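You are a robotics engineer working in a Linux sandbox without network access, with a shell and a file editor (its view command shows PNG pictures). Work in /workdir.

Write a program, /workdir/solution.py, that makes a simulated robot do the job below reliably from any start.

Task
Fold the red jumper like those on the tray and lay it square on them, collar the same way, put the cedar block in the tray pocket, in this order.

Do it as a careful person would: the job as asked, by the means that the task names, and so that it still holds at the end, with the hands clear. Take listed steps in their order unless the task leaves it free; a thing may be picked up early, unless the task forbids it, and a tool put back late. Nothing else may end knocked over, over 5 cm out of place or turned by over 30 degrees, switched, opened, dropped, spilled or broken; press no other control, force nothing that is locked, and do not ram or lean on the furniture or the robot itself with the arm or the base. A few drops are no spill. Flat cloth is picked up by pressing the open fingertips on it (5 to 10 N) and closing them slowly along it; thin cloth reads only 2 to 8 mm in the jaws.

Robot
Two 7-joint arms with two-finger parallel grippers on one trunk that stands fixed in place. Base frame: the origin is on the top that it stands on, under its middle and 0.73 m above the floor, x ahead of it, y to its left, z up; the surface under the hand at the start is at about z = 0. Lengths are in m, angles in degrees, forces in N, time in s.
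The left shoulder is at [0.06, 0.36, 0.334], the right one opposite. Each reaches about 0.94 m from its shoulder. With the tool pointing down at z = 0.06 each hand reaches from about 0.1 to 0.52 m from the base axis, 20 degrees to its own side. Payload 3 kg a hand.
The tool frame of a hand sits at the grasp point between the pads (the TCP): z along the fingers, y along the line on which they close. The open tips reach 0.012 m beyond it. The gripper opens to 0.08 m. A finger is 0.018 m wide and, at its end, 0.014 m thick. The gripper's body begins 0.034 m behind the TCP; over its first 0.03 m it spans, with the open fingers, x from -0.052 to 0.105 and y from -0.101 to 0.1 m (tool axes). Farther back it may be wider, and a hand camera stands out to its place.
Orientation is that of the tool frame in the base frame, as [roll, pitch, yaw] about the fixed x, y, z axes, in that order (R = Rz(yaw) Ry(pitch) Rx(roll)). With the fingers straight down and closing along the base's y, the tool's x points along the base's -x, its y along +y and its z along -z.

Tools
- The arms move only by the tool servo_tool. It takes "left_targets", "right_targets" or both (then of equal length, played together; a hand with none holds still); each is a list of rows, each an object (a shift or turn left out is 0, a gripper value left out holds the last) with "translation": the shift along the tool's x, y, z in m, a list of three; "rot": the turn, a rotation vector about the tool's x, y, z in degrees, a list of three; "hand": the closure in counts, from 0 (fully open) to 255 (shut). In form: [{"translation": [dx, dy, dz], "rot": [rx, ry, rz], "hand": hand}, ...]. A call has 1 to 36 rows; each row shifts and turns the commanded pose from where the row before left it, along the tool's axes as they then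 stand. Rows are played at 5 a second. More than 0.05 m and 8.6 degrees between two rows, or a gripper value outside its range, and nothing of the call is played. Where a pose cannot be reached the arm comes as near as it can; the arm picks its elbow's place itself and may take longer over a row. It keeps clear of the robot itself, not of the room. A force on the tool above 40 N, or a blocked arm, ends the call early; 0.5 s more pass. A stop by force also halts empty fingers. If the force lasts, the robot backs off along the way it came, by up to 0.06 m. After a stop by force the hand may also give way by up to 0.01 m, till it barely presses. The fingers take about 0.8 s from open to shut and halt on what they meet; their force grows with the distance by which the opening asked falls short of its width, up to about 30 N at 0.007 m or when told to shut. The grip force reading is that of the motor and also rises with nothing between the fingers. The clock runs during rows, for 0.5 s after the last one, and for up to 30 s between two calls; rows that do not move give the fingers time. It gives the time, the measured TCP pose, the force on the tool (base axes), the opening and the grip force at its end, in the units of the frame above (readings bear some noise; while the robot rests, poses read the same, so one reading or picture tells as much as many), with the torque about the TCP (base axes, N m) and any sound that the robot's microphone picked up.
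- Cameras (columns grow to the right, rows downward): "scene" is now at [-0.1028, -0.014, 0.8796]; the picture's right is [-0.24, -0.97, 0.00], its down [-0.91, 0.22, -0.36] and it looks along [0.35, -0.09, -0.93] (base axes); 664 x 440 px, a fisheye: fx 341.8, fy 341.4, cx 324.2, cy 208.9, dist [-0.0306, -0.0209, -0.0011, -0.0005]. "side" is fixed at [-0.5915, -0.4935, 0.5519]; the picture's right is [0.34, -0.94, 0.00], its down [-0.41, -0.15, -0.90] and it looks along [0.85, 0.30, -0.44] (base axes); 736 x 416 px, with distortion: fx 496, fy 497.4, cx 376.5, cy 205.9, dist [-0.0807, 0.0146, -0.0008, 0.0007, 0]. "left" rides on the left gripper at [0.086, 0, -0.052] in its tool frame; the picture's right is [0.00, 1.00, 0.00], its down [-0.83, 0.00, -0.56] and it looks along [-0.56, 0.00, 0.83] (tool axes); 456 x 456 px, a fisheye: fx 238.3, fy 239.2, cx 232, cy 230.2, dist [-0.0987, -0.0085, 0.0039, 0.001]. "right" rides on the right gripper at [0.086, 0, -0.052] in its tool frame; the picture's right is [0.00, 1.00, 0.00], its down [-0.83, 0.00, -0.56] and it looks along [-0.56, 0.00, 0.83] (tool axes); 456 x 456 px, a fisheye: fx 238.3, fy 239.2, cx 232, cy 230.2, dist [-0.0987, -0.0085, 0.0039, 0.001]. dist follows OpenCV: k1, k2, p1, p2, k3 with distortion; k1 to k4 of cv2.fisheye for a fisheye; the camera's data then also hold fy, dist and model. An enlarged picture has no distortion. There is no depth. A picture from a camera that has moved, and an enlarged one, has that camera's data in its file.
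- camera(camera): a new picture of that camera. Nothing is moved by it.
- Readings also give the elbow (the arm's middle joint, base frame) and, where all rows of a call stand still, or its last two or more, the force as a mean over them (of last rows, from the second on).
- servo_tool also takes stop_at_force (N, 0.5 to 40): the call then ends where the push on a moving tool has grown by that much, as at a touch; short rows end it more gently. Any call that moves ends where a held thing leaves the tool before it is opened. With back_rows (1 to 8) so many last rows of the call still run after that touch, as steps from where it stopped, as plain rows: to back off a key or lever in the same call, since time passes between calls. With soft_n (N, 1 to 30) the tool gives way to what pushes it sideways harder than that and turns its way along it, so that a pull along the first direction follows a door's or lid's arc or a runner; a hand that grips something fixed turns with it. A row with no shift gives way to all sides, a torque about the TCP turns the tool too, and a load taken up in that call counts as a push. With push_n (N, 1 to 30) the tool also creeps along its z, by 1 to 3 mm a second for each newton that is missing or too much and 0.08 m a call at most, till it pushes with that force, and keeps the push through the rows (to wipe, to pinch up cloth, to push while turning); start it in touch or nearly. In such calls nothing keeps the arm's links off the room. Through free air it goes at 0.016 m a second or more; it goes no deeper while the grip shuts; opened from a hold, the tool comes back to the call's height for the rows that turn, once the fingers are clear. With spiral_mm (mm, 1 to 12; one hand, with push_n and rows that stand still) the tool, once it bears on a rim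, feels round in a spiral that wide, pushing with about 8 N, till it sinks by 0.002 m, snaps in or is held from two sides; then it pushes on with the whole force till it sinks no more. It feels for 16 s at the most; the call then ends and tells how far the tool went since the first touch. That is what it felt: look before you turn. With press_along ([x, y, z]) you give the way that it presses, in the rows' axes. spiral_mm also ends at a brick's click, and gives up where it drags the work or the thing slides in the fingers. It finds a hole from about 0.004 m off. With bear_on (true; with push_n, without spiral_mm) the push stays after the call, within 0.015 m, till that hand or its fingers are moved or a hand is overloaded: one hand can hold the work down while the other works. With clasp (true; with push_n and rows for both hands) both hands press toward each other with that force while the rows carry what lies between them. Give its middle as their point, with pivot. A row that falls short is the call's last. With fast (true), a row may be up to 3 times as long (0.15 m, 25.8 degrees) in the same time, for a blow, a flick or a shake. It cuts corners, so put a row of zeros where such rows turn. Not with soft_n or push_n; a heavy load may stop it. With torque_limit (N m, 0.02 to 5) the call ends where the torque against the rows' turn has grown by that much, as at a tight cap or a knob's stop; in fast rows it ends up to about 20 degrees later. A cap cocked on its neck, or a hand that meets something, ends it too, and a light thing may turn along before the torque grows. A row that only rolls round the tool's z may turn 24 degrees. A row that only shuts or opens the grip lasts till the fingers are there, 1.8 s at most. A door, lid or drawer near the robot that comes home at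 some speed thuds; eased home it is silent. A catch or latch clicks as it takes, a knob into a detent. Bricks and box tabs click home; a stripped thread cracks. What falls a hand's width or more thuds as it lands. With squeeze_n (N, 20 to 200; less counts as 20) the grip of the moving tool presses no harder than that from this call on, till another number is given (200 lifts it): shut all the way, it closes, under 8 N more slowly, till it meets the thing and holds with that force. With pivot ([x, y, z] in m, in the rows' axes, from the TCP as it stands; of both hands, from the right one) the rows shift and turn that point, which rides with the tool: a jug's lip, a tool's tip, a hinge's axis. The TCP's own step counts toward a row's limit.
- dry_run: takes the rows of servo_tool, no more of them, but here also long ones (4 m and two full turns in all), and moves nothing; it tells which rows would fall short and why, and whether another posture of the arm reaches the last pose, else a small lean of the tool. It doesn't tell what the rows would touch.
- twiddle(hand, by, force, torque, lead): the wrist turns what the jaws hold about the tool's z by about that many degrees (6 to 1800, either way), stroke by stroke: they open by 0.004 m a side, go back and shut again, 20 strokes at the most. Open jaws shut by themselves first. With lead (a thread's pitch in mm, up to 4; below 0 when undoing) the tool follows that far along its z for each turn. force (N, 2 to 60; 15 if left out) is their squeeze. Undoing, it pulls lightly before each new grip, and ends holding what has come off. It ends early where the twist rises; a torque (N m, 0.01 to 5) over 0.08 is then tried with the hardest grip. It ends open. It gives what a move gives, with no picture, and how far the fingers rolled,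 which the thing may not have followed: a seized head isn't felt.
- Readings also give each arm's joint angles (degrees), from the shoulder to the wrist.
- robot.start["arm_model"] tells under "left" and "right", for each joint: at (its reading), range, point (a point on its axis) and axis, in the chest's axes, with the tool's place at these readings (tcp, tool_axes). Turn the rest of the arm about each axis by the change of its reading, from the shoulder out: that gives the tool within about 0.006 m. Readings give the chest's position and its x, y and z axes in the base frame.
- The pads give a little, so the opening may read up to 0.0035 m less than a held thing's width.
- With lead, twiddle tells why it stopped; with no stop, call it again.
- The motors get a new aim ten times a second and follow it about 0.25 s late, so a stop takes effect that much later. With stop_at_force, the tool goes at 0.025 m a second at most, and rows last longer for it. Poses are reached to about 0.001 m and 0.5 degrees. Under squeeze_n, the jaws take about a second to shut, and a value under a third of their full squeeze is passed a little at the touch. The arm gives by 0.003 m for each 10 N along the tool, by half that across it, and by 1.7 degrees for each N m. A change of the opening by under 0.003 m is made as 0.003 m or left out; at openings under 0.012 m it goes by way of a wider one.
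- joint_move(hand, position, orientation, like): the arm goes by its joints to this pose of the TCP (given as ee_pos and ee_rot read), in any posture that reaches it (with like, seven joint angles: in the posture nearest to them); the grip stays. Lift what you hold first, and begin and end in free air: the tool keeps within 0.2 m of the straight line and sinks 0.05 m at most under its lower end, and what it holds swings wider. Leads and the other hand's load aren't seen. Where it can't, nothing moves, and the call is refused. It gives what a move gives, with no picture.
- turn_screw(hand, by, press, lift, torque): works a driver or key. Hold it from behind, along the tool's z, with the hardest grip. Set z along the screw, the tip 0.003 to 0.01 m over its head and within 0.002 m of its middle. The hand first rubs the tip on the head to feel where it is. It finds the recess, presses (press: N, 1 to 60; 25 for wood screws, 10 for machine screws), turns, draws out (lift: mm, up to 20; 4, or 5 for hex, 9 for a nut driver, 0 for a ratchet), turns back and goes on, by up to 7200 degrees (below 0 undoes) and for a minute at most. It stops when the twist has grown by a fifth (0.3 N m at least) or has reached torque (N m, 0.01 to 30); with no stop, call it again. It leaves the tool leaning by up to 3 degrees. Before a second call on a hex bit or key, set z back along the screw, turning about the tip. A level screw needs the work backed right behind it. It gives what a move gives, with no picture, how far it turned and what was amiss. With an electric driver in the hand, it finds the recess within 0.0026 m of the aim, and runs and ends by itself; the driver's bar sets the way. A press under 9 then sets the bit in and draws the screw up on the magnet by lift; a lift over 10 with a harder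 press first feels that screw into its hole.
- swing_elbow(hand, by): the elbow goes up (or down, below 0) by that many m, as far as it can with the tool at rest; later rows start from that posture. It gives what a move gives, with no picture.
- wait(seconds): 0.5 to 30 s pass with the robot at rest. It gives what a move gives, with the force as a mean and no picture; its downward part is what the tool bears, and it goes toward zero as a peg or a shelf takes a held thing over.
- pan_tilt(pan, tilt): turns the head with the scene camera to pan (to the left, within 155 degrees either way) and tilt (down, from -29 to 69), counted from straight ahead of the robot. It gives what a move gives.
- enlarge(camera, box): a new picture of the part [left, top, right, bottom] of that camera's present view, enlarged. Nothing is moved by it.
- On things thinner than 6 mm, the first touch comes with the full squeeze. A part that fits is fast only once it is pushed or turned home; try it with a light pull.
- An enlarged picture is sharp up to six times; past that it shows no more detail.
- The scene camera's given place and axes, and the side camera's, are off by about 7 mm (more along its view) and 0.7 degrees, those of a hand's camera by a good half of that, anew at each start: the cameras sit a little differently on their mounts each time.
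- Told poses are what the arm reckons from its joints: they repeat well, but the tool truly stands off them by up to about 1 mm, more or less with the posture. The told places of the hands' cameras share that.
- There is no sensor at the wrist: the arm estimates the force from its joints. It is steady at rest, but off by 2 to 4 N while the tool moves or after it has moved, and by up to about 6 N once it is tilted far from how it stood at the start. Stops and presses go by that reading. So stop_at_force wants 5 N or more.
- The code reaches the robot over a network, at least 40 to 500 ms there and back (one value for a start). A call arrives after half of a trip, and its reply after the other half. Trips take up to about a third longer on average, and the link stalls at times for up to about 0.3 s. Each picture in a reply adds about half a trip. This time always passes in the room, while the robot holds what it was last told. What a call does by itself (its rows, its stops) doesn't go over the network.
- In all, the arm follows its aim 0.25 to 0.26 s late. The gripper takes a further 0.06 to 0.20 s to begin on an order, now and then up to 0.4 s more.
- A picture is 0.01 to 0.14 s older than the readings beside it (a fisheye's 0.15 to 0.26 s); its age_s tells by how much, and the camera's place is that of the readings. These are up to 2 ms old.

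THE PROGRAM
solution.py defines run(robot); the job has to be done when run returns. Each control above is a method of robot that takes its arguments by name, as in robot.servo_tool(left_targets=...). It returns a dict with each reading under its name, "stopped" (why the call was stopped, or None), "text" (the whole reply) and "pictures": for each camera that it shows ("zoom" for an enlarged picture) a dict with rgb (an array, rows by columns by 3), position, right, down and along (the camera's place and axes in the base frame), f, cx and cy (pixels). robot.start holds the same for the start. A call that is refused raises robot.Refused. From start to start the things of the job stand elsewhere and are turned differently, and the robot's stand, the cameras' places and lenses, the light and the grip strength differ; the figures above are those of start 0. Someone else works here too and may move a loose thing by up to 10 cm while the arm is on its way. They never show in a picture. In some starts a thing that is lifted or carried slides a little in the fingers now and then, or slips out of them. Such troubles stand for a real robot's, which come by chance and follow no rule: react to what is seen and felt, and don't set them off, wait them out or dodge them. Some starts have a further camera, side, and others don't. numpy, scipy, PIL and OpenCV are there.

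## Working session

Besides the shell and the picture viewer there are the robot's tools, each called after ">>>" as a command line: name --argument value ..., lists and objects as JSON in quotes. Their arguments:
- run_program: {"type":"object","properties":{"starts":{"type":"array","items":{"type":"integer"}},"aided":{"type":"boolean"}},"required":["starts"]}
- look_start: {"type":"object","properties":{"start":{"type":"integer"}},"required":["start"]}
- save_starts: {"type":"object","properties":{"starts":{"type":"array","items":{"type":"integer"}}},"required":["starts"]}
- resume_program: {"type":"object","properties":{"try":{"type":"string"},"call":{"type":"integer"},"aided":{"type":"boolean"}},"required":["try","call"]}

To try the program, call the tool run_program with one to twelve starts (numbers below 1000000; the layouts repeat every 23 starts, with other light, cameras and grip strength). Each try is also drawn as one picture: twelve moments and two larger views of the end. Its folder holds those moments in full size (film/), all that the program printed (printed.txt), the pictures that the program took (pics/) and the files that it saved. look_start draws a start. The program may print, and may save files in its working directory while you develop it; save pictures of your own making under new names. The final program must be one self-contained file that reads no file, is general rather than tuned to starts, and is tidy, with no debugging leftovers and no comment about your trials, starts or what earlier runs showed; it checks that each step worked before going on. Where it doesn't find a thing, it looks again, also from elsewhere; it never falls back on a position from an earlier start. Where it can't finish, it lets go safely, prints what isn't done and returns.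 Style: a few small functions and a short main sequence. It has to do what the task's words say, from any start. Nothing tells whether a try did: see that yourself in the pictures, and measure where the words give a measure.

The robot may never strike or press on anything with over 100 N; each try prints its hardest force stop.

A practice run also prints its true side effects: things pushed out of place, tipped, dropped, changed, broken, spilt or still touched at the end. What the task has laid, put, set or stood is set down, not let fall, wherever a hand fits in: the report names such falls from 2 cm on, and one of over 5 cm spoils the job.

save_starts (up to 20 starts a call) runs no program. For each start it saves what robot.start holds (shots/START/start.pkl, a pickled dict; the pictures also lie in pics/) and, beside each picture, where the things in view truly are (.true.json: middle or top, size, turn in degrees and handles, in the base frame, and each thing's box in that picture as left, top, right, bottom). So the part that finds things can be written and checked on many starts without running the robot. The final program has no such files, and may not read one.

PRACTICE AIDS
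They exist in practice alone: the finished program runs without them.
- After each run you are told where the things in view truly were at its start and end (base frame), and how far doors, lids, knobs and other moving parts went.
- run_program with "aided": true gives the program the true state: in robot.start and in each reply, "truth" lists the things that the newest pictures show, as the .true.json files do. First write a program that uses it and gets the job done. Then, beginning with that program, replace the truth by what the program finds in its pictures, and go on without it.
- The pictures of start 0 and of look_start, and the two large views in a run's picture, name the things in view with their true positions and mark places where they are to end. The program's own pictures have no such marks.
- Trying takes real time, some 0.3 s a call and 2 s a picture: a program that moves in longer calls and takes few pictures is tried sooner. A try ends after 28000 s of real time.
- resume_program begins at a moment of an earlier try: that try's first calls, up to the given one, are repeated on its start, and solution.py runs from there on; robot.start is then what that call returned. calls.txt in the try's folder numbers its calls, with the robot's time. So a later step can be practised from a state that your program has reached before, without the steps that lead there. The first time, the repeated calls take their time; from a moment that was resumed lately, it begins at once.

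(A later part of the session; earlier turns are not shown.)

```bash
cd /workdir; cat fin/c_job.py; cat fin/make.py
```

```text
def pinch(b, spots, width, floor=0.0, rows=6, steps=1, force=7):
    """Press the open fingertips on the cloth and close them along it."""
    for hand, p in spots.items():
        b.go(hand, p + 0.09 * UP)
    if DRY:  #dbg
        b.move({h: [p + UP * (0.07 if p[1] > 0.45 and p[0] < 0.42 else 0.01)] for h, p in spots.items()}, opening=width)  #dbg
        return b.fingers(list(spots), 0)  #dbg
    for again in (0, 1):
        b.move({h: [p] for h, p in spots.items()}, opening=width)
        b.play({h: [{"translation": [0, 0, 0]}] * (rows + 3 * again) for h in spots}, push_n=force)
        for part in np.linspace(1, 0, steps + 1)[1:-1]:
            b.play({h: [{"hand": counts(width * part)}] + [{"translation": [0, 0, 0]}] * 4 for h in spots}, push_n=force)
        bare = {h: b.at(h)[2] < floor + 0.0138 - 0.0008 * again for h in spots}
        closing = [{"hand": counts(width * part)} for part in np.array([0.6, 0.3, 0]) / steps]
        if not b.play({h: [{"translation": [0, 0, -0.003 * bare[h]]}] + closing for h in spots}):
            b.fingers(list(spots), 0)
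        spots = {h: p for h, p in spots.items() if not b.has_cloth(h)}
        if not spots:
            return
        log('MISSED', list(spots))  #dbg
        b.move({h: [p + 0.03 * UP] for h, p in spots.items()}, opening=width)
    raise Trouble("the fingers didn't catch the cloth")


def pair(b, middle, z, half, side, liked=(0, 0), yaws=None):
    """Poses of both hands at either side of a place, with one lean that is in reach of both."""
    leans = np.mgrid[-55:56:2.5, -40:41:2.5].reshape(2, -1).T
    if DRY: z = max(z, 0.09)  #dbg
    yaws = yaws or {h: heading(side) - 180 * (h == NEAR) for h in HANDS}
    poses = {h: pose(middle + SIDE[h] * half * side, z, yaws[h], -10 * SIDE[h] * side) for h in HANDS}
    cost = np.linalg.norm(leans - liked, axis=1) + 1e4 * sum(b.strain(h, p, leans + p[4:]) for h, p in poses.items())
    return {h: p + np.r_[0, 0, 0, 0, leans[np.argmin(cost)]] for h, p in poses.items()}


def hanging_place(table):
    return np.array([np.clip(table.edge - 0.1, 0.35, 0.44), np.clip(table.rim + 0.18, 0.2, 0.33)])


def take_end(b, near, way=None):
    """Pinch an end of the jumper with the near hand, and tell by how much the hand is turned from the sleeve's way."""
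    def find(pic):
        cloth = Cloth(pic, 0.005)
        return cloth.cuff(way or (0, 1)) if way or np.ptp(cloth.points[:, 1]) > 0.45 else cloth.tip()
    b.tag = 'heap'  #dbg
    (first, _), (xy, inward) = [search(b, NEAR, near, find, 0.45, yaw) for yaw in (-90, 90)]
    log('end', first, xy, inward, b.truth()['own_corners'][:2, :2].ravel() if b.truth() else '')  #dbg
    if np.linalg.norm(first - xy) < 0.03:
        xy = (first + xy) / 2
    floor = PILE_TOP * (b.ground(xy) == PILE_TOP)
    pinch(b, {NEAR: b.stance(NEAR, xy, floor + 0.019, inward)}, 0.045, floor)
    return b.aim[NEAR][3] - inward


def trail(b, table, yaw):
    """Hang the jumper up and lower it sideways, so that its lowest end trails on the table; tells where that end is."""
    (x, y), here = hanging_place(table), b.aim[NEAR]
    first = np.clip(here[3], -130, 140)
    b.go(FAR, HOME[FAR])
    b.move({NEAR: [pose(0.8 * here[:2] + 0.2 * np.array([x, 0.52]), max(here[2], 0.25), first),
                   pose((x + 0.04, 0.52), 0.62, (yaw + first) / 2), pose((x, y - 0.08), HANG_HEIGHT, yaw)]}, rest=3)
    b.shot('hangscene', [x, y, 0.35], 0.3)  #dbg
    if b.truth(): log('hang yaw', yaw, 'neck off', wrap(heading(b.truth()['neck'][:2] - b.at(NEAR)[:2]) - (-10 if table.ahead > 0 else 190)), 'length', HANG_HEIGHT - b.truth()['own_corners'][:2, 2].min(), 'held', b.truth()['own_corners'][:2, 2].argmax())  #dbg
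    b.move({NEAR: [pose((x, y + dy), z, yaw) for dy, z in ((-0.04, 0.73), (0.08, 0.71), (0.41, 0.42))]}, speed=0.18)
    b.go(FAR, view((x - 0.02, y - 0.08), 0.3, 90, 5))
    b.tag = 'trail'  #dbg
    if DRY: return np.array([x, y - 0.03]), 90  #dbg
    expect(b.has_cloth(NEAR), "the jumper slipped out")
    return Cloth(b.snap(FAR), 0.008).cuff((0, -1))


def take_both_cuffs(b, table, yaw):
    """If the jumper hangs short, the near hand takes its lowest end instead; twice, so that its front stays outward."""
    x, y = hanging_place(table)
    for swaps in range(5):
        xy, inward = trail(b, table, yaw)
        log('cuff', xy, 'beyond', xy[1] - y, inward)  #dbg
        if xy[1] < y + 0.1 and swaps % 2 == 0:
            return pinch(b, {FAR: b.stance(FAR, xy, 0.019, inward, [0])}, 0.05)
        b.move({NEAR: [pose((x - 0.15, y + 0.42), 0.06, yaw)]})
        b.let_go([NEAR])
        take_end(b, xy, (0, -1))
    raise Trouble("no cuff was found")


def spread(b, table):
    """Stretch the jumper between its cuffs and lay it down doubled; the near hand keeps its hold."""
    (x, y), yaw = hanging_place(table), b.aim[NEAR][3]
    middle = max(table.rim + 0.2, 0.38 if table.ahead > 0 else 0.2)
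    first, last = (0.23, table.edge - 0.095) if table.ahead > 0 else (table.edge + 0.08, table.edge - 0.24)

    def both(part, z, half, lean=0):
        xy = {h: np.array([first + part * (last - first), middle + SIDE[h] * half]) for h in HANDS}
        if DRY: z = max(z, 0.09)  #dbg
        low = {h: table.ground(xy[h] + [(0, 0), (0.05, 0), (-lean / 270, 0)]).max() + 0.04 for h in HANDS}
        return {h: pose(xy[h], max(z, low[h]), yaw if h == NEAR else 90, (lean, 10 * (h == FAR))) for h in HANDS}
    b.move({NEAR: [pose((x, y + 0.41), 0.42, yaw), pose((x - 0.02, middle + 0.31), 0.4, yaw)],
            FAR: [pose((x, y - 0.1), 0.25, 90, (0, 15)), pose((x - 0.02, middle - 0.31), 0.4, 90, (0, 20))]})
    b.together(both(0, 0.34, 0.315))
    b.tr()  #dbg
    b.feel(both(0, 0.34, 0.385), 0.015)
    half = (b.at(NEAR)[1] - b.at(FAR)[1]) / 2 - 0.006
    log('taut', half); b.tr(); b.shot('T', [first, middle, 0.22])  #dbg
    if DRY: half = 0.35  #dbg
    else:  #dbg
      \expect(all(map(b.has_cloth, HANDS)), "a cuff slipped out")
    lean = 30 * (table.ahead > 0)
    b.together(both(0.07, 0.25, half), both(0.7, 0.105, half, 0.6 * lean), both(1, 0.045, half, lean), speed=0.15)
    b.tr()  #dbg
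    down, pile = both(0.87, 0.025, half - 0.008), table.pile()
    if table.on_pile(down[FAR][:2], 0.05):
        down[FAR][:3] = (*pile.at(*np.clip(pile.of(down[FAR][:2]), (-0.025, -0.01), (0.025, 0.01))), PILE_TOP + 0.04)
    b.together({h: p - 0.015 * UP for h, p in down.items()}, speed=0.12)
    b.let_go([FAR], 0.035)
    return Frame((last - 0.04 * table.ahead, middle), (-table.ahead, 0))


def lay_out(b, table):
    """Get the jumper to lie flat and doubled, sleeves out, with its lower half on top."""
    yaw = 30 * table.ahead - 90 + take_end(b, (0.25, 0.6))
    if WRONG: yaw += 180  #dbg
    for turn in (0, 40, 180, 220)[:TRIES]:  #dbg
    #for turn in (0, 40, 180, 220):
        try:
            take_both_cuffs(b, table, np.clip(wrap(yaw + turn + 19) - 19, -130, 92))
            f = spread(b, table)
            b.go(FAR, view(f.at(-0.16, 0.09), 0.34, 90, -10))
            b.tag = 'Tlay'  #dbg
            if DRY: b.let_go([NEAR], 0.035); return f, 0.2, 0.25  #dbg
            cloth = Cloth(b.snap(FAR))
            f, lengths, hem = cloth.body(f)
            creases = cloth.creases(f, 0.1, lengths.min() - 0.04)
            log('Tlay', f.origin, 'turn', f.turn, 'lengths', lengths, 'hem', hem, 'creases', float(creases), 'neck', f.of(b.truth()['neck'][:2]) if b.truth() else ''); b.shot('Tzoom', [*f.at(0, 0.1), 0], 0.17, FAR)  #dbg
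            expect(lengths.min() > 0.175 and np.ptp(lengths) < 0.012 and 0.235 < hem < 0.285, "the jumper didn't lie flat")
            if b.truth(): expect(b.truth()['neck'][2] < 0.0028, 'neck on top (truth)')  #dbg
            b.let_go([NEAR], 0.035)
            return f, lengths.mean(), hem
        except Trouble as trouble:
            log('TROUBLE', traceback.format_exc()[-300:])  #dbg
            if not b.has_cloth(NEAR):
                raise
            print(f"Hanging the jumper up again: {trouble}")
            if b.width(FAR) < 0.02:
                b.let_go([FAR])
    raise Trouble("the jumper wouldn't lie flat")


def level_hem(b, f, length, hem):
    """Lift the hem and lay it just short of the collar, so that the body is folded in half."""
    half = hem / 2 - 0.017
    spots = {NEAR: b.stance(NEAR, f.at(half, length - 0.012), 0.019, f.turn - 90, (0, 180)),
             FAR: b.stance(FAR, f.at(-half, length - 0.012), 0.019, f.turn + 90, [0])}
    spots[FAR][4:] = 12 * toward(spots[FAR][3])
    b.go(FAR, spots[FAR] + 0.09 * UP)
    pinch(b, spots, 0.044)

    def both(v, z):
        return pair(b, b.inside(f.at(0, v)), z, half + 0.002, f.side, yaws={h: spots[h][3] for h in HANDS})
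    b.together(both(0.11, 0.14), both(0.03, 0.19), both(-0.02, 0.205), both(-0.06, 0.145), speed=0.13)
    b.tr(); b.shot('open', [*f.at(0, 0.07), 0], 0.22)  #dbg
    b.together(both(0.03, 0.125), both(0.095, 0.07), both(0.122, 0.026), speed=0.13)
    b.let_go(HANDS)
    b.tag = 'hem'  #dbg
    if DRY: search(b, NEAR, f.at(0, 0.06), Cloth); return Frame(f.at(0, -0.035), f.along), 0.175  #dbg
    cloth = search(b, NEAR, f.at(0, 0.06), Cloth)
    f, lengths, hem = cloth.body(f)
    log('hem', f.origin, 'turn', f.turn, 'lengths', lengths, 'hem', hem, 'creases', float(cloth.creases(f, 0.09, 0.12)), 'neck', f.of(b.truth()['neck'][:2]) if b.truth() else '', 'caps', f.of(b.truth()['own_corners'][2:, :2]).ravel() if b.truth() else '')  #dbg
    expect(0.14 < lengths.mean() < 0.195 and np.ptp(lengths) < 0.02, "the body isn't folded in half")
    return f, lengths.mean()


def fold_sleeve(b, table, f, s):
    """Draw a sleeve across the body, which turns that side in with it, and leave its cuff beside the collar."""
    hand, yaw, xy = FAR if s < 0 and table.ahead < 0 else NEAR, 90 if s < 0 else -90 * table.ahead, f.at(s * 0.34, 0.05)
    level = table.ground(xy) + 0.008
    if ALONG: yaw = 0  #dbg
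    b.tag = 'cuffview'  #dbg
    if DRY: search(b, hand, xy, Cloth, level + 0.3, yaw); xy, inward = (table.pile().at(0.025, 0.01), 100) if s < 0 and table.ahead < 0 else (f.at(s * 0.36, 0.03), -90 * s)  #dbg
    else:  #dbg
      \xy, inward = search(b, hand, xy, lambda pic: Cloth(pic, level).cuff(s * f.side), level + 0.3, yaw)
    floor = PILE_TOP * table.on_pile(xy)
    log('cuff', hand, xy, f.of(xy), inward, floor)  #dbg
    if ALONG: pinch(b, {hand: b.stance(hand, xy - 0.003 * toward(inward), floor + 0.019, wrap(2 * inward - 180) / 2, [0])}, 0.044, floor)  #dbg
    else:  #dbg
      \pinch(b, {hand: b.stance(hand, xy, floor + 0.019, yaw + wrap(2 * (inward - yaw)) / 2, [0])}, 0.05, floor)
    if b.truth(): b.tr()  #dbg
    yaw = b.aim[hand][3]
    turn = np.clip(yaw + 120 * s * table.ahead, *((-180, 100 if ALONG else 85) if hand == NEAR else (-40, 250))) - yaw

    def at(u, v, z, part):
        xy = b.inside(f.at(s * u, v))
        cramped = (xy[1] > 0.1 and xy[0] < 0.3) * min(1, z / 0.15 + 0.7 * (v < 0))
        if DRY: z = max(z, 0.09)  #dbg
        p = b.eased(hand, pose(xy, z, yaw + part * turn, (cramped * (-35 if hand == FAR else -50), 0)))
        p[:3] -= 0.012 * rotation(p)[:, 2]
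        return p
    slack = 0.014 if s < 0 else 0.035 * (table.ahead < 0)
    slack += 0.014 * ALONG  #dbg
    b.move({hand: [at(0.26, -0.015, 0.13 - slack / 2, 0.25), at(0.1, -0.025, 0.205 - slack, 0.55), at(-0.065, -0.03, 0.18 - slack, 0.7)]}, speed=0.15)
    b.tr(); b.shot('peel', [*f.at(0, 0.07), 0], 0.22)  #dbg
    b.move({hand: [at(-0.08, 0.03, 0.105, 0.8), at(-0.068, 0.1, 0.06, 1), at(-0.055, 0.135 - 0.008 * ALONG, 0.022, 1)]}, speed=0.12)
    b.tr()  #dbg
    if not DRY:  #dbg
      \expect(b.has_cloth(hand), "a cuff slipped out")
    b.let_go([hand])


def lay_on_pile(b, table, f, length):
    """Take the bundle by its collar end with both hands and turn it over onto the pile."""
    b.tag = 'tray2'  #dbg
    vars(table).update(vars(look_at_pile(b, table, Table)))
    log('table', table.edge, 'rim', table.rim, 'pile', table.pile().origin, table.pile().along, table.size)  #dbg
    b.tag = 'two'  #dbg
    cloth = search(b, NEAR, f.at(0, 0.09), lambda pic: Cloth(pic, 0.012))
    if DRY: sides, top = np.array([-0.09, 0.09]), 0.175  #dbg
    else:  #dbg
      \u, v = f.of(cloth.points).T
      \sides = span(u[(v > 0.07) & (v < 0.12)])
      \top = min(np.mean([span(v[np.abs(u - at) < 0.015])[1] for at in (-0.06, 0.06)]), length + 0.008)
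      \log('package', top, sides, np.ptp(sides), 'ends', span(u[v < 0.04]), span(u[v > 0.12]), 'v', span(v), 'height', b.truth()['top_z'] if b.truth() else '')  #dbg
    half, bite, inset = 0.065, 0.055, 0.013
    if VAR: bite, inset = 0.06, 0.022  #dbg
    free = top - inset - bite
    spots = pair(b, f.at(sides.mean(), free + bite / 2), 0.028, half, f.side, 10 * f.side - 3 * f.along)
    pinch(b, spots, bite, rows=10, steps=3, force=9)
    tips = np.array([f.of((b.at(h) + 0.012 * b.axes(h)[:, 2])[:2]) for h in HANDS])
    aside, half = tips[:, 0].mean() - sides.mean(), np.ptp(tips[:, 0]) / 2 + 0.004
    log('tips', tips.ravel(), 'aside', aside, 'half', half)  #dbg
    b.together(*[pair(b, f.at(sides.mean(), free + v), z, half, f.side, (-12, 8)) for v, z in ((0.005, 0.1), (-0.035, 0.2), (-0.015, 0.27))], speed=0.13)
    b.tr(); b.shot('carry', camera='side')  #dbg
    pile, skew = table.pile(), 0.009 + 0.004 * table.ahead

    def at(v, z, lean, u=0):
        xy = pile.at(aside + u, v)
        return pair(b, xy, PILE_TOP + z, half, pile.side, -pile.along * max(lean, min((0.22 - xy[0]) * 400, 45)) * (table.ahead > 0))
    start, end = (-0.094, free - top / 2 + 0.015) if table.ahead > 0 else (-0.112, free - top / 2 + 0.006)
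    b.together(at(0.04 * table.ahead - 0.04, 0.21, 15), at(start, free + 0.04, 25, skew), speed=0.15, rest=2)
    b.tr(); b.shot('over', camera='side'); b.shot('overscene', [*pile.origin, 0.1], 0.17)  #dbg
    b.together(at(start, free + 0.012, 25, skew), at(start + 0.04, free + 0.002, 25, skew), at(end - 0.025, 0.07, 25), at(end, 0.043, 25), speed=0.1)
    b.tr(); b.shot('down', camera='side')  #dbg
    b.fingers(HANDS, 0.045)
    b.together(at(end + 0.01, 0.052, 20), at(end + 0.07, 0.05, 10), at(end + 0.08, 0.14, 10), speed=0.1)
    b.move({h: [pose((0.36, pile.origin[1] + 0.2 * SIDE[h]), 0.26, -70 * SIDE[h])] for h in HANDS})


def look_at_pile(b, table, find):
    x, y = table.pile().origin
    return search(b, FAR, (max(x, 0.25), y), find)


def check_pile(b, table):
    """See that the jumper has the pile's size and lies square on it."""
    b.tag = 'final'  #dbg
    cloth = look_at_pile(b, table, lambda pic: Cloth(pic, PILE_TOP + 0.016))
    edges = np.array([span(c) for c in table.pile().of(cloth.points).T])
    off = edges - np.outer(table.size / 2, (-1, 1))
    fill = len(cloth.points) * CELL ** 2 / np.ptp(edges, axis=1).prod()
    log('FINAL size', np.ptp(edges, axis=1), 'pile', table.size, 'off', off.ravel(), 'fill', fill, 'truth', table.pile().of(b.truth()['corners'][:, :2]).ravel() if b.truth() else '', *([b.truth()['top_z'], b.truth()['centre'][2]] if b.truth() else [])); b.shot('finalzoom', [*table.pile().origin, 0.07], 0.14, FAR); b.shot('end', camera='side')  #dbg


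def pat(b, table):  #dbg
    for u in (0.04, 0, -0.04):  #dbg
        p = b.stance(FAR, table.pile().at(u, -0.01), PILE_TOP + 0.028, heading(table.pile().side), [0])  #dbg
        b.go(FAR, p + 0.05 * UP) if u > 0 else None  #dbg
        b.move({FAR: [p + 0.04 * UP, p, p + 0.04 * UP]}, opening=0.04, speed=0.1)  #dbg
    b.move({FAR: [p + 0.12 * UP]})  #dbg
    check_pile(b, table)  #dbg
#dbg
def save(b, table, tag, f, length):  #dbg
    T = {**vars(table), 'tray': (table.tray.origin, table.tray.along)}  #dbg
    pickle.dump(dict(T=T, f=(f.origin, f.along), length=length, aim=b.aim, n=b.n, side=b.mirror[1], wall=b.wall, free=b.free, now={k: v for k, v in b.now.items() if k != 'pictures'}, start={k: b.robot.start[k] for k in ('arm_model', 'chest position')}, cams=list(b.robot.start['pictures'])), open(f'state_{tag}_{b.n}.pk', 'wb'))  #dbg
#dbg
def resumed(robot):  #dbg
    S = pickle.load(open('/workdir/runs/' + RESUME, 'rb'))  #dbg
    robot.start.update({**S['now'], **S['start'], **robot.start, 'pictures': dict.fromkeys(S['cams'])})  #dbg
    b = Arms(robot); b.face(int(S['side'])); b.aim, b.n, b.wall, b.free = S['aim'], S['n'], S['wall'], S['free']  #dbg
    table = Table.__new__(Table); vars(table).update(S['T']); table.tray = Frame(*S['T']['tray']); b.ground = table.ground; f = Frame(*S['f'])  #dbg
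    b.shot('scene')  #dbg
    try:  #dbg
        if 'state_hem' in RESUME:  #dbg
            for s in (-1, 1): fold_sleeve(b, table, f, s)  #dbg
        lay_on_pile(b, table, f, S['length']); check_pile(b, table)  #dbg
    except Trouble: log('GAVE UP', traceback.format_exc()[-600:])  #dbg
#dbg
def put_jumper(b, table):
    f, length, hem = lay_out(b, table)
    f, length = level_hem(b, f, length, hem)
    save(b, table, 'hem', f, length)  #dbg
    for s in (-1, 1):
        fold_sleeve(b, table, f, s)
    save(b, table, 'two', f, length)  #dbg
    lay_on_pile(b, table, f, length)
    check_pile(b, table)
    if PAT: pat(b, table)  #dbg


def first_in_reach(b, hand, poses, above):
    """The first of the poses that the hand can come down to from this far above, and leave again."""
    for p in poses:
        if b.clear(hand, p, p[None, 4:], -0.008)[0] and b.reaches(hand, [p + above * UP, p, p + above * UP, b.aim[hand]]):
            log('chosen', hand, p)  #dbg
            return p
    raise Trouble(f"the {b.name[hand]} hand can't get there with the block")


def look_for_block(b, table, near):
    b.tag = 'blockview'  #dbg
    return search(b, FAR, near, lambda pic: find_block(pic, table))


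def take_block(b, table, hand, block, skews, leans):
    """Grip the block, by its sides (skew 0) or its ends (90), and lift it; tells how the hand leans to keep it level."""
    b.go(other(hand), AWAY[other(hand)])
    entry = b.eased(hand, pose((max(block[0], 0.27), block[1]), 0.2, heading(b.outward(hand, (0.4, block[1])))))
    b.go(hand, entry)
    grips = [(2 * min(abs(skew), abs(skew - 90) + 12) + lean + 2 * abs(tip) + 0.1 * abs(yaw - entry[3]), yaw, lean, tip)
             for skew in skews for yaw in block[3] + skew + np.array([-360, -180, 0, 180]) if abs(yaw - entry[3]) < 115
             for lean in leans for tip in (0, 10, -10)[:len(leans)]]
    p = first_in_reach(b, hand, [pose(block, block[2], yaw, tip * toward(yaw + 90) - lean * toward(yaw))
                                 for _, yaw, lean, tip in sorted(grips)], 0.06)
    b.move({hand: [p + 0.06 * UP]}, opening=0.08)
    b.tag = 'block'  #dbg
    with suppress(Trouble):
        block = find_block(b.snap(hand), table)
    if b.truth('cedar block'): log('block true', b.truth('cedar block')['centre'], b.truth('cedar block')['yaw'])  #dbg
    expect(np.linalg.norm(block[:3] - p[:3]) < 0.02, "the block isn't where it was")
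    for aside in (0, 0.005, -0.005):
        p[:2] = block[:2] + aside * toward(p[3] + 90)
        b.move({hand: [p + 0.025 * UP]})
        if b.feel({hand: p}) or b.at(hand)[2] < p[2] + 0.004:
            b.fingers([hand], 0)
            expect(b.width(hand) > 0.015, "the fingers missed the block")
            b.move({hand: [p + 0.06 * UP, entry]}, speed=0.18)
            return -p[4:] @ toward(p[3])
        b.move({hand: [b.aim[hand] + 0.015 * UP]})
    raise Trouble("the fingers landed on the block")


def set_block(b, hand, places):
    """Carry the block to the first of the poses that is in reach, lower it till it stands, and let go."""
    p = first_in_reach(b, hand, places, 0.14)
    b.move({hand: [p + 0.14 * UP, p + 0.035 * UP]}, speed=0.18)
    expect(b.width(hand) > 0.015, "the block slipped out")
    b.feel({hand: p - 0.002 * UP})
    expect(b.at(hand)[2] < p[2] + 0.008, "the block didn't come down all the way")
    b.let_go([hand], min(b.width(hand) + 0.025, 0.08), 0.14)
    b.go(hand, HOME[hand])


def park_block(b, table, block=None):
    """Move the block out of the jumper's way, to where it is easy to take by its ends."""
    block = look_for_block(b, table, (0.27, 0.05)) if block is None else block
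    hand = NEAR if block[1] > min(0, 0.15 - 1.3 * block[0]) else FAR
    lean = take_block(b, table, hand, block, (0, 15, -15, 30, -30, 40, -40, 90), range(0, 45, 5))
    yaws = b.aim[hand][3] + np.array([0, 30, -30, 60, -60, 90, -90, 120])
    set_block(b, hand, [pose(table.park, BLOCK_GRIP, yaw, -lean * toward(yaw)) for yaw in yaws])


def pocket_block(b, table):
    """Take the block by its ends, set it down in the tray's pocket and see that it lies there."""
    block = look_for_block(b, table, table.park)
    if table.in_pocket(block[:2]):
        return
    if np.linalg.norm(block[:2] - table.park) > 0.04:
        park_block(b, table, block)
        block = look_for_block(b, table, table.park)
    hand = FAR if table.ahead > 0 else NEAR
    take_block(b, table, hand, block, [90], [0])
    yaw = wrap(heading(table.tray.along) + 90 * SIDE[hand]) - 90 * SIDE[hand]
    set_block(b, hand, [pose(table.tray.at(u, 0), BLOCK_GRIP + POCKET_FLOOR, yaw + turn) for turn in (0, 12, -12) for u in (0, -0.04, 0.04)])
    expect(table.in_pocket(look_for_block(b, table, b.inside(table.tray.origin))[:2]), "the block isn't in the pocket")


def face_jumper(b):
    """Turn to the side that the jumper lies on; the side that the hands start on is searched first."""
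    side = 1 if b.at(NEAR)[1] + b.at(FAR)[1] > 0 else -1
    b.tag = 'side'  #dbg
    try:
        b.face(side)
        search(b, NEAR, (0.3, 0.6), Cloth)
    except Trouble:
        b.face(-side)
        search(b, NEAR, (0.3, 0.6), Cloth)


def attempt(b, times, step, *arguments):
    for left in reversed(range(times)):
        try:
            return step(b, *arguments)
        except Trouble as trouble:
            log('TROUBLE', traceback.format_exc()[-400:])  #dbg
            b.put_down()
            if not left:
                raise


def run(robot):
    if RESUME: return resumed(robot)  #dbg
    b = Arms(robot)
    try:
        face_jumper(b)
        b.call("pan_tilt", pan=0, tilt=60)
        b.tag = 'tray'  #dbg
        table = search(b, FAR, (0.27, 0), Table)
        log('table', table.edge, 'rim', table.rim, 'pile', table.pile().origin, table.pile().along, table.size)  #dbg
        b.wall, b.ground = table.edge + 0.008 if table.edge > 0.55 else np.inf, table.ground
        b.free = {NEAR: (0.33, table.rim + 0.22), FAR: table.park}
        b.reach = FULL_REACH
        attempt(b, 4, park_block, table)
        b.reach = EASY_REACH
        b.call('pan_tilt', pan=b.mirror[1] * 35, tilt=60); b.shot('scene')  #dbg
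        if JUMPER:  #dbg
          \attempt(b, 1, put_jumper, table)
        table.top, b.reach = PILE_TOP + 0.04, FULL_REACH
        if not BLOCKS: return  #dbg
        b.call('pan_tilt', pan=0, tilt=60)  #dbg
        attempt(b, 4, pocket_block, table)
    except Trouble as trouble:
        log('GAVE UP', traceback.format_exc()[-600:]); b.shot('end', camera='side'); b.shot('end')  #dbg
        print(f"Not done: {trouble}")
# make.py [final] [NAME=VALUE ...]: lines ending in #dbg are dropped for the final; a line whose indent ends in "  \" belongs to a #dbg branch above it
import sys,re
src=''.join(open(f'/workdir/fin/{n}.py').read() for n in ('a_arms','b_see','c_job'))
final='final' in sys.argv
out=[]
for l in src.split('\n'):
    m=re.match(r'^( *)  \\(.*)$',l)
    if l.rstrip().endswith('#dbg') and final: continue
    if m: l=m.group(1)+('' if final else '    ')+m.group(2)
    out.append(l)
src='\n'.join(out)
if not final:
    flags=dict(SURVEY='False',DRY='False',WRONG='False',JUMPER='True',BLOCKS='True',RESUME='None',VAR='K//2%2',ALONG='K%2',PAT='False',TRIES='4'); flags.update(a.split('=',1) for a in sys.argv[1:] if '=' in a)
    src=src.replace("K = START // 23  #dbg","K = START // 23  #dbg\n"+'\n'.join(f'{k} = {v}' for k,v in flags.items()))
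compile(src,'solution.py','exec')
open('/workdir/tmp/prog.py' if 'tmp' in sys.argv else '/workdir/solution.py','w').write(src)
print(len(out),'lines')
```

```bash
cd /workdir; ls runs | tail -30 | tr '\n' ' '; echo; for s in 33 73 23; do echo == $s; grep -n -A32 "^package" runs/032_start$s/log.txt | cut -c1-230 | head -34; done
```

```text
028_start51 028_start60 028_start79 028_start84 029_start0 029_start101 029_start109 029_start129 029_start2 029_start24 029_start26 029_start51 029_start54 029_start76 029_start84 029_start87 030_start24 031_start2 032_start100 032_start20 032_start23 032_start29 032_start33 032_start39 032_start42 032_start61 032_start67 032_start73 032_start81 032_start82 
== 33
243:package 0.168 [-0.098  0.112] 0.21 ends [-0.098  0.106] [-0.094  0.116] v [-0.    0.17] height 0.053
244-[119] servo_tool real 2 sim 278.2  
245-    near [0.428 0.378 0.342] [ 0. -0. -0.] F [-0.8, -0.4, 0.7] w 0.03 q [-28, -35, 23, 148, 14, 66, -15] elb [-0.03  0.28  0.64] 
246-[120] joint_move real 3 sim 281.2  
247-    near [0.372 0.45  0.118] [-90.  -3.  -2.] F [-0.6, 1.6, -0.3] w 0.03 q [22, -11, -44, 167, -17, 26, -95] elb [0.08 0.41 0.66] 
248-[121] servo_tool real 5 sim 285.1  
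249-    far [0.374 0.32  0.118] [90.  3. 20.] F [-1.6, -0.8, -0.5] w 0.03 q [35, 50, 34, 92, -35, 29, -6] elb [ 0.27 -0.16  0.48] 
250-[122] joint_move real 2 sim 286.4  
251-    far [0.372 0.32  0.118] [90.  3. 20.] F [-1.9, -0.1, -1.3] w 0.03 q [40, 48, 29, 93, -27, 27, -11] elb [ 0.25 -0.15  0.49] 
252-[123] servo_tool real 6 sim 289.1  ['left hand out of reach, approached as far as the arm can: row 2 (row 2: the arm would meet the other arm; short by 0.011 m and 0.0 degrees)']
253-    near [0.373 0.45  0.056] [-90.   2.   0.] F [-1.5, 0.8, 1.2] w 0.055 q [73, -38, -109, 160, -79, 36, -53] elb [0.07 0.59 0.57] 
254-    far [0.372 0.32  0.068] [90.  3. 20.] F [-0.5, -0.4, -0.4] w 0.055 q [42, 53, 26, 91, -29, 23, -10] elb [ 0.26 -0.14  0.46] 
255-SHORT 0.04
256-[124] swing_elbow real 15 sim 291.1  ['right hand out of reach, approached as far as the arm can: row 1']
257-    near [0.372 0.45  0.056] [-90.  -1.  -1.] F [-0.3, 1.4, -0.3] w 0.055 q [109, -11, -137, 165, -42, 11, -77] elb [0.15 0.46 0.63] 
258-[125] servo_tool real 25 sim 294.0  
259-    near [0.372 0.45  0.032] [-90.  -1.  -1.] F [-0.9, -0.6, 2.2] w 0.055 q [120, -18, -151, 161, -59, 10, -64] elb [0.18 0.48 0.61] 
260-    far [0.375 0.334 0.03 ] [90.  3. 20.] F [-0.9, 0.3, -0.1] w 0.055 q [44, 60, 24, 85, -29, 23, -11] elb [ 0.26 -0.12  0.43] 
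261-[126] servo_tool real 111 sim 300.6  
262-    near [0.373 0.45  0.02 ] [-90.  -1.  -1.] F [-2.3, 0.3, 8.9] w 0.0351 q [124, -21, -156, 159, -67, 8, -56] elb [0.19 0.49 0.6 ] 
263-    far [0.375 0.34  0.021] [90.  3. 20.] F [-1.6, 2.8, 8.7] w 0.0372 q [45, 61, 23, 82, -30, 22, -10] elb [ 0.26 -0.11  0.42] 
264-[127] servo_tool real 40 sim 302.9  
265-    near [0.373 0.45  0.02 ] [-90.  -1.  -1.] F [2.0, 2.6, 9.1] w 0.0164 q [124, -21, -156, 159, -66, 9, -57] elb [0.19 0.49 0.6 ] 
266-    far [0.377 0.34  0.022] [90.  3. 20.] F [1.7, 0.4, 9.3] w 0.0185 q [46, 61, 23, 82, -30, 22, -10] elb [ 0.26 -0.11  0.42] 
267-[128] servo_tool real 38 sim 305.0 stopped in row 2 (right hand): the held thing left the tool; the commanded pose is now the measured one 
268-    near [0.373 0.45  0.021] [-90.  -1.  -1.] F [-0.7, 0.3, 3.9] w 0.0115 q [124, -20, -156, 159, -67, 9, -57] elb [0.19 0.49 0.6 ] 
269-    far [0.377 0.34  0.023] [90.  3. 20.] F [-0.8, -1.1, 1.7] w 0.0115 q [46, 61, 23, 82, -30, 22, -10] elb [ 0.26 -0.11  0.42] 
270-[129] servo_tool real 32 sim 306.8  
271-    near [0.373 0.45  0.021] [-90.  -1.  -1.] F [-0.5, 0.2, 4.7] w 0.0073 q [124, -20, -156, 159, -68, 8, -56] elb [0.19 0.49 0.6 ] 
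272-    far [0.376 0.341 0.023] [90.  3. 20.] F [-0.3, -2.4, 1.5] w 0.0042 q [45, 61, 23, 82, -30, 22, -11] elb [ 0.26 -0.11  0.42] 
273-tips [ 0.072  0.127 -0.033  0.123] aside 0.012 half 0.056
274-[130] servo_tool real 45 sim 309.3  ['left hand out of reach, approached as far as the arm can: row 6 (row 6: the arm would meet the other arm; short by 0.012 m and 0.0 degrees)']
275-    near [0.412 0.441 0.139] [-90. -13.  -2.] F [-2.0, 0.7, -2.4] w 0.0069 q [61, -14, -77, 154, -21, 45, -88] elb [0.1  0.45 0.64] 
== 73
238:package 0.169 [-0.105  0.099] 0.205 ends [-0.104  0.099] [-0.103  0.098] v [-0.001  0.171] height 0.05
239-[117] servo_tool real 2 sim 247.5  
240-    near [0.433 0.389 0.342] [0. 0. 0.] F [1.6, 1.1, -1.0] w 0.0302 q [-29, -34, 22, 148, 14, 65, -16] elb [-0.02  0.28  0.64] 
241-[118] joint_move real 3 sim 250.4  
242-    near [0.401 0.451 0.118] [-88.   3.   0.] F [1.2, 0.6, 0.3] w 0.0302 q [26, -7, -45, 166, -16, 17, -93] elb [0.1  0.41 0.66] 
243-[119] servo_tool real 4 sim 254.2  
244-    far [0.405 0.321 0.119] [92.  2. 20.] F [-2.0, -0.8, 0.8] w 0.03 q [78, 48, -18, 87, 37, 32, -53] elb [ 0.15 -0.09  0.49] 
245-[120] joint_move real 3 sim 256.0  
246-    far [0.405 0.321 0.118] [92.  2. 20.] F [-3.8, -0.7, 1.8] w 0.03 q [55, 46, 9, 89, 2, 27, -34] elb [ 0.21 -0.12  0.5 ] 
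247-[121] servo_tool real 4 sim 258.4  ['left hand out of reach, approached as far as the arm can: row 1 (row 1: the arm would meet the other arm; short by 0.013 m and 0.0 degrees)']
248-    near [0.4   0.45  0.073] [-88.   3.   0.] F [0.7, 0.7, -0.7] w 0.0602 q [-4, 5, -8, 165, 12, 7, -112] elb [0.17 0.38 0.64] 
249-    far [0.405 0.32  0.085] [92.  2. 20.] F [-2.4, -1.1, 0.3] w 0.0602 q [55, 49, 9, 88, 2, 24, -34] elb [ 0.22 -0.11  0.48] 
250-SHORT 0.057
251-TROUBLE ^^^^^^^^^^^^^^^^^^^^^^^^^^^^^^
252-  File "solution.py", line 321, in move
253-    self.check(ways)
254-    ~~~~~~~~~~^^^^^^
255-  File "solution.py", line 272, in check
256-    expect(short < 0.04, self.now["stopped"] or "a hand fell short")
257-    ~~~~~~^^^^^^^^^^^^^^^^^^^^^^^^^^^^^^^^^^^^^^^^^^^^^^^^^^^^^^^^^^
258-  File "solution.py", line 57, in expect
259-    raise Trouble(otherwise)
260-<run_path>.Trouble: a hand fell short
261-
262-[122] servo_tool real 1 sim 259.8  
263-    far [0.405 0.32  0.085] [92.  2. 20.] F [-1.4, -1.5, 1.2] w 0.0799 q [54, 49, 10, 89, 2, 24, -34] elb [ 0.22 -0.11  0.48] 
264-[123] servo_tool real 1 sim 260.8  ['left hand out of reach, approached as far as the arm can: row 1 (row 1: the arm would meet the other arm; short by 0.011 m and 0.0 degrees)']
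265-    far [0.405 0.32  0.099] [92.  0.  0.] F [-2.7, -2.1, 0.8] w 0.0799 q [55, 48, 9, 89, 2, 25, -34] elb [ 0.22 -0.12  0.49] 
266-SHORT 0.121
267-[124] servo_tool real 1 sim 262.0  
268-    near [0.4   0.45  0.073] [-88.   3.  -0.] F [0.8, 0.6, -0.6] w 0.0799 q [-4, 5, -8, 165, 12, 7, -112] elb [0.17 0.38 0.64] 
269-[125] servo_tool real 2 sim 264.0  
270-    near [0.401 0.451 0.22 ] [-88.   0.   0.] F [1.2, 0.2, -1.9] w 0.0799 q [-6, -25, -10, 162, -6, 42, -99] elb [0.   0.37 0.66] 
== 23
250:package 0.17 [-0.109  0.103] 0.213 ends [-0.108  0.098] [-0.112  0.107] v [0.001 0.174] height 0.05
251-[128] servo_tool real 2 sim 238.0  
252-    near [0.431 0.375 0.342] [0. 0. 0.] F [-1.8, 0.5, 0.7] w 0.0302 q [-30, -35, 25, 148, 15, 66, -16] elb [-0.03  0.27  0.64] 
253-[129] joint_move real 5 sim 241.1  
254-    near [0.382 0.435 0.118] [-87.  -2.  -1.] F [-0.8, 1.0, 1.7] w 0.0302 q [-50, -10, 42, 167, 19, 24, -114] elb [0.1  0.33 0.66] 
255-[130] servo_tool real 5 sim 244.8  
256-    far [0.39  0.306 0.118] [93.  2. 20.] F [-0.1, 1.2, 0.1] w 0.0299 q [80, 44, -19, 93, 39, 30, -56] elb [ 0.14 -0.09  0.51] 
257-[131] joint_move real 1 sim 245.9  
258-    far [0.389 0.306 0.118] [93.  2. 20.] F [0.3, 0.5, -0.1] w 0.0299 q [71, 43, -8, 94, 27, 27, -50] elb [ 0.16 -0.1   0.51] 
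259-[132] servo_tool real 8 sim 247.4  
260-    near [0.383 0.435 0.028] [-87.   3.   0.] F [-1.9, 0.4, 1.6] w 0.0554 q [-27, 17, 0, 162, -53, -2, -60] elb [0.21 0.44 0.61] 
261-    far [0.389 0.306 0.028] [93.  2. 20.] F [-0.7, -1.1, -0.4] w 0.0549 q [68, 53, -4, 90, 28, 20, -52] elb [ 0.18 -0.08  0.46] 
262-[133] servo_tool real 38 sim 250.0  
263-    near [0.383 0.436 0.02 ] [-87.   3.   0.] F [-4.3, 0.9, 5.9] w 0.055 q [-21, 19, -6, 161, -55, -4, -58] elb [0.23 0.43 0.61] 
264-    far [0.39  0.311 0.019] [93.  2. 20.] F [-1.7, 2.8, 8.9] w 0.0549 q [68, 55, -4, 88, 28, 20, -52] elb [ 0.18 -0.08  0.45] 
265-[134] servo_tool real 45 sim 252.3  
266-    near [0.385 0.436 0.02 ] [-87.   3.   0.] F [0.0, 1.1, 8.9] w 0.0355 q [-20, 19, -7, 161, -56, -5, -57] elb [0.23 0.43 0.6 ] 
267-    far [0.391 0.312 0.02 ] [93.  2. 20.] F [0.2, 1.1, 8.7] w 0.0358 q [68, 55, -4, 88, 28, 20, -52] elb [ 0.18 -0.08  0.45] 
268-[135] servo_tool real 38 sim 253.8 stopped in row 3 (right hand): the held thing left the tool; the commanded pose is now the measured one 
269-    near [0.385 0.436 0.022] [-87.   3.   0.] F [-1.0, 0.9, 4.8] w 0.0178 q [-21, 19, -6, 161, -56, -5, -58] elb [0.22 0.43 0.61] 
270-    far [0.392 0.313 0.021] [93.  2. 20.] F [0.6, 0.5, 1.3] w 0.0174 q [68, 55, -4, 88, 28, 20, -52] elb [ 0.18 -0.08  0.45] 
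271-[136] servo_tool real 37 sim 255.9  
272-    near [0.385 0.436 0.022] [-87.   3.   0.] F [-1.2, 2.2, 6.8] w 0.0101 q [-20, 19, -7, 161, -56, -5, -57] elb [0.23 0.43 0.61] 
273-    far [0.392 0.313 0.021] [93.  2. 20.] F [0.2, -0.6, 3.3] w 0.0078 q [68, 55, -4, 88, 27, 20, -52] elb [ 0.18 -0.08  0.45] 
274-tips [ 0.062  0.127 -0.056  0.126] aside 0.006 half 0.063
275-[137] servo_tool real 68 sim 259.3  
276-    near [0.426 0.435 0.268] [-87. -12.  -2.] F [-1.0, 2.7, 1.5] w 0.0086 q [-56, -25, 43, 146, 16, 67, -113] elb [0.06 0.27 0.65] 
277-    far [0.431 0.309 0.267] [ 93. -13.  17.] F [0.3, -1.5, -0.6] w 0.0077 q [46, 40, 16, 74, 12, 60, -41] elb [ 0.23 -0.15  0.52] 
278-    T [[0.431, 0.424, 0.278], [0.427, 0.305, 0.277], [0.43, 0.448, 0.276], [0.429, 0.315, 0.253]] [0.403, 0.366, 0.245] 0.12 0.292
279-[139] servo_tool real 135 sim 266.3  
280-    near [ 0.085 -0.     0.2  ] [-69. -39. -19.] F [-3.4, 1.1, -1.1] w 0.0085 q [-3, -53, 71, 160, 89, 95, -56] elb [-0.17  0.27  0.54] ELBOWBACK
281-    far [ 0.133 -0.12   0.198] [111. -46.  -1.] F [-0.9, -1.6, -1.5] w 0.0074 q [-64, 66, 98, 165, -27, 69, -30] elb [ 0.26 -0.58  0.47] 
282-[140] swing_elbow real 36 sim 268.4  ['right hand out of reach, approached as far as the arm can: row 1']
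```

```bash
cd /workdir; cat dev/fake.py; cat dev/fs.py; ls dev
```

```text
# fake.py [layouts] : kinematic dry simulation of tmp/prog.py (built with DRY=True); V=1 prints every call
import os,sys,json,re,inspect,collections
os.chdir('/workdir/tmp'); src=open('/workdir/tmp/prog.py').read().replace('if DRY: z = max(z, 0.09)','pass').replace('(0.07 if p[1] > 0.45 and p[0] < 0.42 else 0.01)','-0.004')
for a in sys.argv[2:]:
    x,y=a.split('=>'); assert x in src,x; src=src.replace(x,y)
exec(compile(src,'prog','exec')); _n=__name__; __name__='x'; exec(open('/workdir/dev/col.py').read()); __name__=_n
EDGE={0:.625,1:.632,2:.463,3:.469,4:.621,5:.622,7:.63,8:.417,9:.636,10:.629,12:.473,13:.627,14:.634,15:.463,16:.627,18:.619,19:.469,20:.64,21:.631,6:0.45,17:0.45}
FB=(2,3,6,8,12,15,17,19); T25=np.linspace(0,1,12)[:,None]; V=int(os.environ.get('V',0))
LO,HI=np.array(M['left']['range']).T
def null(h,q):
    x,R,P,A=fk(h,q); J=np.vstack([np.cross(A,x-P).T,A.T]); return np.linalg.svd(J)[2][-1],x,R,P
def climb(h,q,cost,step=3):
    _,x,R,_=null(h,q)
    for _ in range(70):
        n=null(h,q)[0]; c=[ik(h,x,R,q+s*step*n,4) for s in (1,-1)]; c=[k for k,e in c if e<1e-3]
        if not c: break
        best=min(c,key=cost)
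        if cost(best)>=cost(q)-1e-6: break
        q=best
    return q
class Fake:
    class Refused(Exception): pass
    def __init__(s,n):
        s.n=n; st=pickle.load(open(f'/workdir/shots/{n}/start.pkl','rb')); s.q={h:np.array(st[h+'_joint angles']) for h in ('left','right')}
        s.B=n in FB; s.near='left' if s.B else 'right'; s.m=np.array([1,1 if s.B else -1,1]); s.t=0; s.w={'left':0.08,'right':0.08}; s.bad=collections.OrderedDict(); s.k=0
        s.start={**st,**s.reply(),'pictures':{}}; s.edge=EDGE.get(n,0.625)
        s.things={t['name']:t for f in ('scene','left','right','side') if os.path.exists(f'/workdir/shots/{n}/pics/000_{f}.true.json') for t in json.load(open(f'/workdir/shots/{n}/pics/000_{f}.true.json'))['things']}
    def reply(s,text=''):
        r={'time':s.t,'stopped':None,'text':text,'chest position':[0,0,0.334]}
        for h,q in s.q.items():
            x,R,P,A=fk(h,q); r.update({h+'_ee_pos':x,h+'_ee_rot':Rot.from_matrix(R).as_euler('xyz',degrees=True),h+'_gripper_width':s.w[h],h+'_force':[0,0,0],h+'_joint angles':q,h+'_elbow':P[3]})
        return r
    def where(s):
        f=[x for x in inspect.stack(0) if x.filename=='prog' and 'self' not in x.frame.f_locals and x.function not in('run','attempt','put_jumper','<listcomp>','<lambda>')]
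        return '/'.join(f'{x.function}:{x.lineno}' for x in f[:2][::-1])
    def flag(s,what,val,q):
        key=(s.at,what)
        if key not in s.bad or val<s.bad[key][0]: s.bad[key]=(val,{h:(v.round().astype(int).tolist()) for h,v in q.items()},[(fk(h,q[h])[0]*s.m).round(2).tolist() for h in (s.near,s.far)])
    def test(s,q):
        s.far='right' if s.near=='left' else 'left'
        C={h:{k:(a[0]+T25*(a[1]-a[0]))*s.m for k,a in caps(h,q[h]).items()} for h in q}; RAD=dict(upper=0.075,fore=0.065,w56=0.075,w7=0.06,palm=0.04,cam=0.035)
        d,i,j=min((np.linalg.norm(a[:,None]-b[None],axis=2).min()-RAD[i]-RAD[j],i,j) for i,a in C[s.near].items() for j,b in C[s.far].items())
        if d<0.025: s.flag(f'arms {i}-{j}',d,q)
        for h,name in ((s.near,'near'),(s.far,'far')):
            up=fk(h,q[h])[2][2]
            if s.B and up[0]<-0.13: s.flag(name+' backwall',up[0]+0.17,q)
            for k,a in C[h].items():
                if not s.B and k not in('palm','cam') and a[:,0].max()+RAD[k]>s.edge+0.02: s.flag(f'{name} {k} wall',s.edge+0.03-a[:,0].max()-RAD[k],q)
                dm=np.linalg.norm(a[:,:2]-(-0.1,0),axis=1).min()-RAD[k]-0.05
                if dm<0.02 and not ('block' in s.at and k in('palm','cam','w7')): s.flag(f'{name} {k} mast',dm,q)
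    def rows(s,q,kw,test):
        q=dict(q); tg={h:kw[h+'_targets'] for h in q if h+'_targets' in kw}; P={h:fk(h,q[h])[:2] for h in tg}; short=0
        for i in range(len(next(iter(tg.values())))):
            for h in tg:
                r=tg[h][i]; x,R=P[h]; d=np.array(r.get('translation',[0,0,0])); w=np.array(r.get('rot',[0,0,0]),float)
                n=int(max(np.linalg.norm(d)/0.03,np.linalg.norm(w)/5))+1
                for k in range(1,n+1): q[h],e=ik(h,x+R@d*k/n,R@Rot.from_rotvec(w*k/n,degrees=True).as_matrix(),q[h],8)
                P[h]=x+R@d,R@Rot.from_rotvec(w,degrees=True).as_matrix(); short=max(short,e)
                if test and 'hand' in r: s.w[h]=0.08*(1-r['hand']/255) if r['hand']<255 else (0.032 if 'block' in s.at else 0.005)
                if test and e>0.004: s.flag(('near' if h==s.near else 'far')+' short',-e,q)
            if test: s.test(q); s.t+=0.2
        return q,short
    def said(s,name):
        if V: print(name[:5],s.at,*[f"{(fk(h,s.q[h])[0]*s.m).round(2)} {s.q[h].round().astype(int)}" for h in (s.near,'right' if s.near=='left' else 'left')])
    def servo_tool(s,**kw):
        s.at=s.where(); s.q,_=s.rows(s.q,kw,True); s.t+=0.7; s.said('servo'); return s.reply()
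    def dry_run(s,**kw):
        return {'text':'every row is in reach' if s.rows(s.q,kw,False)[1]<0.004 else 'short'}
    def joint_move(s,hand,position,orientation,like):
        s.at=s.where(); q,e=ik(hand,np.array(position),Rot.from_euler('xyz',orientation,degrees=True).as_matrix(),np.clip(like,LO if hand=='left' else np.array(M['right']['range'])[:,0],np.array(M[hand]['range'])[:,1]))
        if e>0.003: s.flag('joint refused',0,s.q); raise s.Refused('no')
        q=climb(hand,q,lambda k:np.linalg.norm(k-like))
        for k in np.linspace(s.q[hand],q,12): s.test({**s.q,hand:k})
        s.q[hand]=q; s.t+=3; s.said('joint'); return s.reply()
    def swing_elbow(s,hand,by):
        s.at=s.where(); z=fk(hand,s.q[hand])[2][3][2]+by; s.q[hand]=climb(hand,s.q[hand],lambda k:abs(fk(hand,k)[2][3][2]-z)); s.test(s.q); s.t+=1.5; s.flag('SWING '+('near' if hand==s.near else 'far'),0,s.q); s.said('swing'); return s.reply()
    def pan_tilt(s,**k): return s.reply()
log=save=lambda *a:None
Arms.snap=Arms.show=lambda s,h:None
_Table=Table
def sim(n):
    global Table,Cloth,find_block,check_pile
    r=Fake(n); th=r.things; m=r.m[:2]
    pocket=np.array(th['tray pocket']['top'][:2])*m; along=toward(th['tray pocket']['yaw']+90)*m; along*=np.sign(along[0])*(1 if r.B else -1)
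    t=_Table.__new__(_Table); t.tray=Frame(pocket,along); t.edge=r.edge; t.spot=np.array([0,0.176]); t.size=np.array([0.185,0.185]); t.neckline=-1
    body=inspect.cleandoc(src[src.index('        side = np.array([self.tray.at(TRAY'):src.index('    def pile(self)')].join(['\n','']))
    exec(body,globals(),{'self':t}) if False else exec(body,{**globals(),'self':t})
    Table=lambda pic:t
    c=np.array(th['red jumper']['own_corners'][1][:2])*m; mid=np.array(th['red jumper']['centre'][:2])*m
    class Cloth:
        def __init__(s,*a): s.points=np.array([c,mid])
        def tip(s): return c+0.01*unit(mid-c),heading(mid-c)
    state={'p':pose(np.array(th['cedar block']['centre'][:2])*m,BLOCK_GRIP,th['cedar block']['yaw']*m[1])}
    def find_block(pic,table): return state['p'].copy()
    lg=Arms.let_go
    def let_go(s,hands,width=0.03,rise=0.09):
        if width>0.05: state['p']=pose(s.aim[hands[0]],BLOCK_GRIP,s.aim[hands[0]][3])
        lg(s,hands,width,rise)
    Arms.let_go=let_go; check_pile=lambda b,table:search(b,FAR,(max(table.pile().origin[0],0.25),table.pile().origin[1]),lambda p:0)
    run(r); Arms.let_go=lg
    out=[f'== {n} {"AB"[r.B]} t={r.t:.0f} pile {t.pile().origin.round(2)} {heading(t.pile().along):.0f}']
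    for (at,what),(v,q,p) in r.bad.items():
        if re.search(os.environ.get('F','.'),at+' '+what) and v<float(os.environ.get('T',0.012)): out.append(f'  {at} {what} {v:.3f} {p}'+(f' {list(q.values())}' if os.environ.get('Q') else ''))
    return '\n'.join(out)
import multiprocessing as mp
L=[int(v) for v in sys.argv[1].split(',')] if sys.argv[1]!='all' else sorted(range(23),key=lambda n:n in FB)
with mp.get_context('fork').Pool(2) as pool:
    for o in pool.imap(sim,L): print(o,flush=True)
import re,collections
D=collections.OrderedDict(); n=None
for l in open('/workdir/tmp/f.txt'):
    if l.startswith('=='): n=l.split()[1]+l.split()[2]; continue
    m=re.match(r'  (\S+) (.*?) (-?\d\.\d+) (.*)',l)
    if not m: D.setdefault((l.strip()[:80],''),[]).append((0,n,'')); continue
    D.setdefault((m[1],m[2]),[]).append((float(m[3]),n,m[4]))
for k,v in sorted(D.items(),key=lambda kv:[int(x) for x in re.findall(r':(\d+)',kv[0][0])]): v.sort(); print(*k,v[0][0],v[0][2],'|',' '.join(x[1] for x in v))
base.py
chk.sh
col.py
core.py
core_old.py
core_v2.py
core_v3.py
core_v4.py
core_v5.py
core_v6.py
e1.py
e10.py
e11.py
e12.py
e2.py
e3.py
e4.py
e5.py
e6.py
e7.py
e8.py
e9.py
ed.py
fake.py
fin_v1
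fs.py
k1.py
kin.py
lg.py
lib.py
mont.py
ov.py
raw.py
see.py
see_v2.py
see_v3.py
sl.py
sweep.py
t1.py
t2.py
t3.py
t4.py
t5.py
t6.py
t_col.py
t_hang.py
tb.py
tb2.py
tb3.py
tv.py
```

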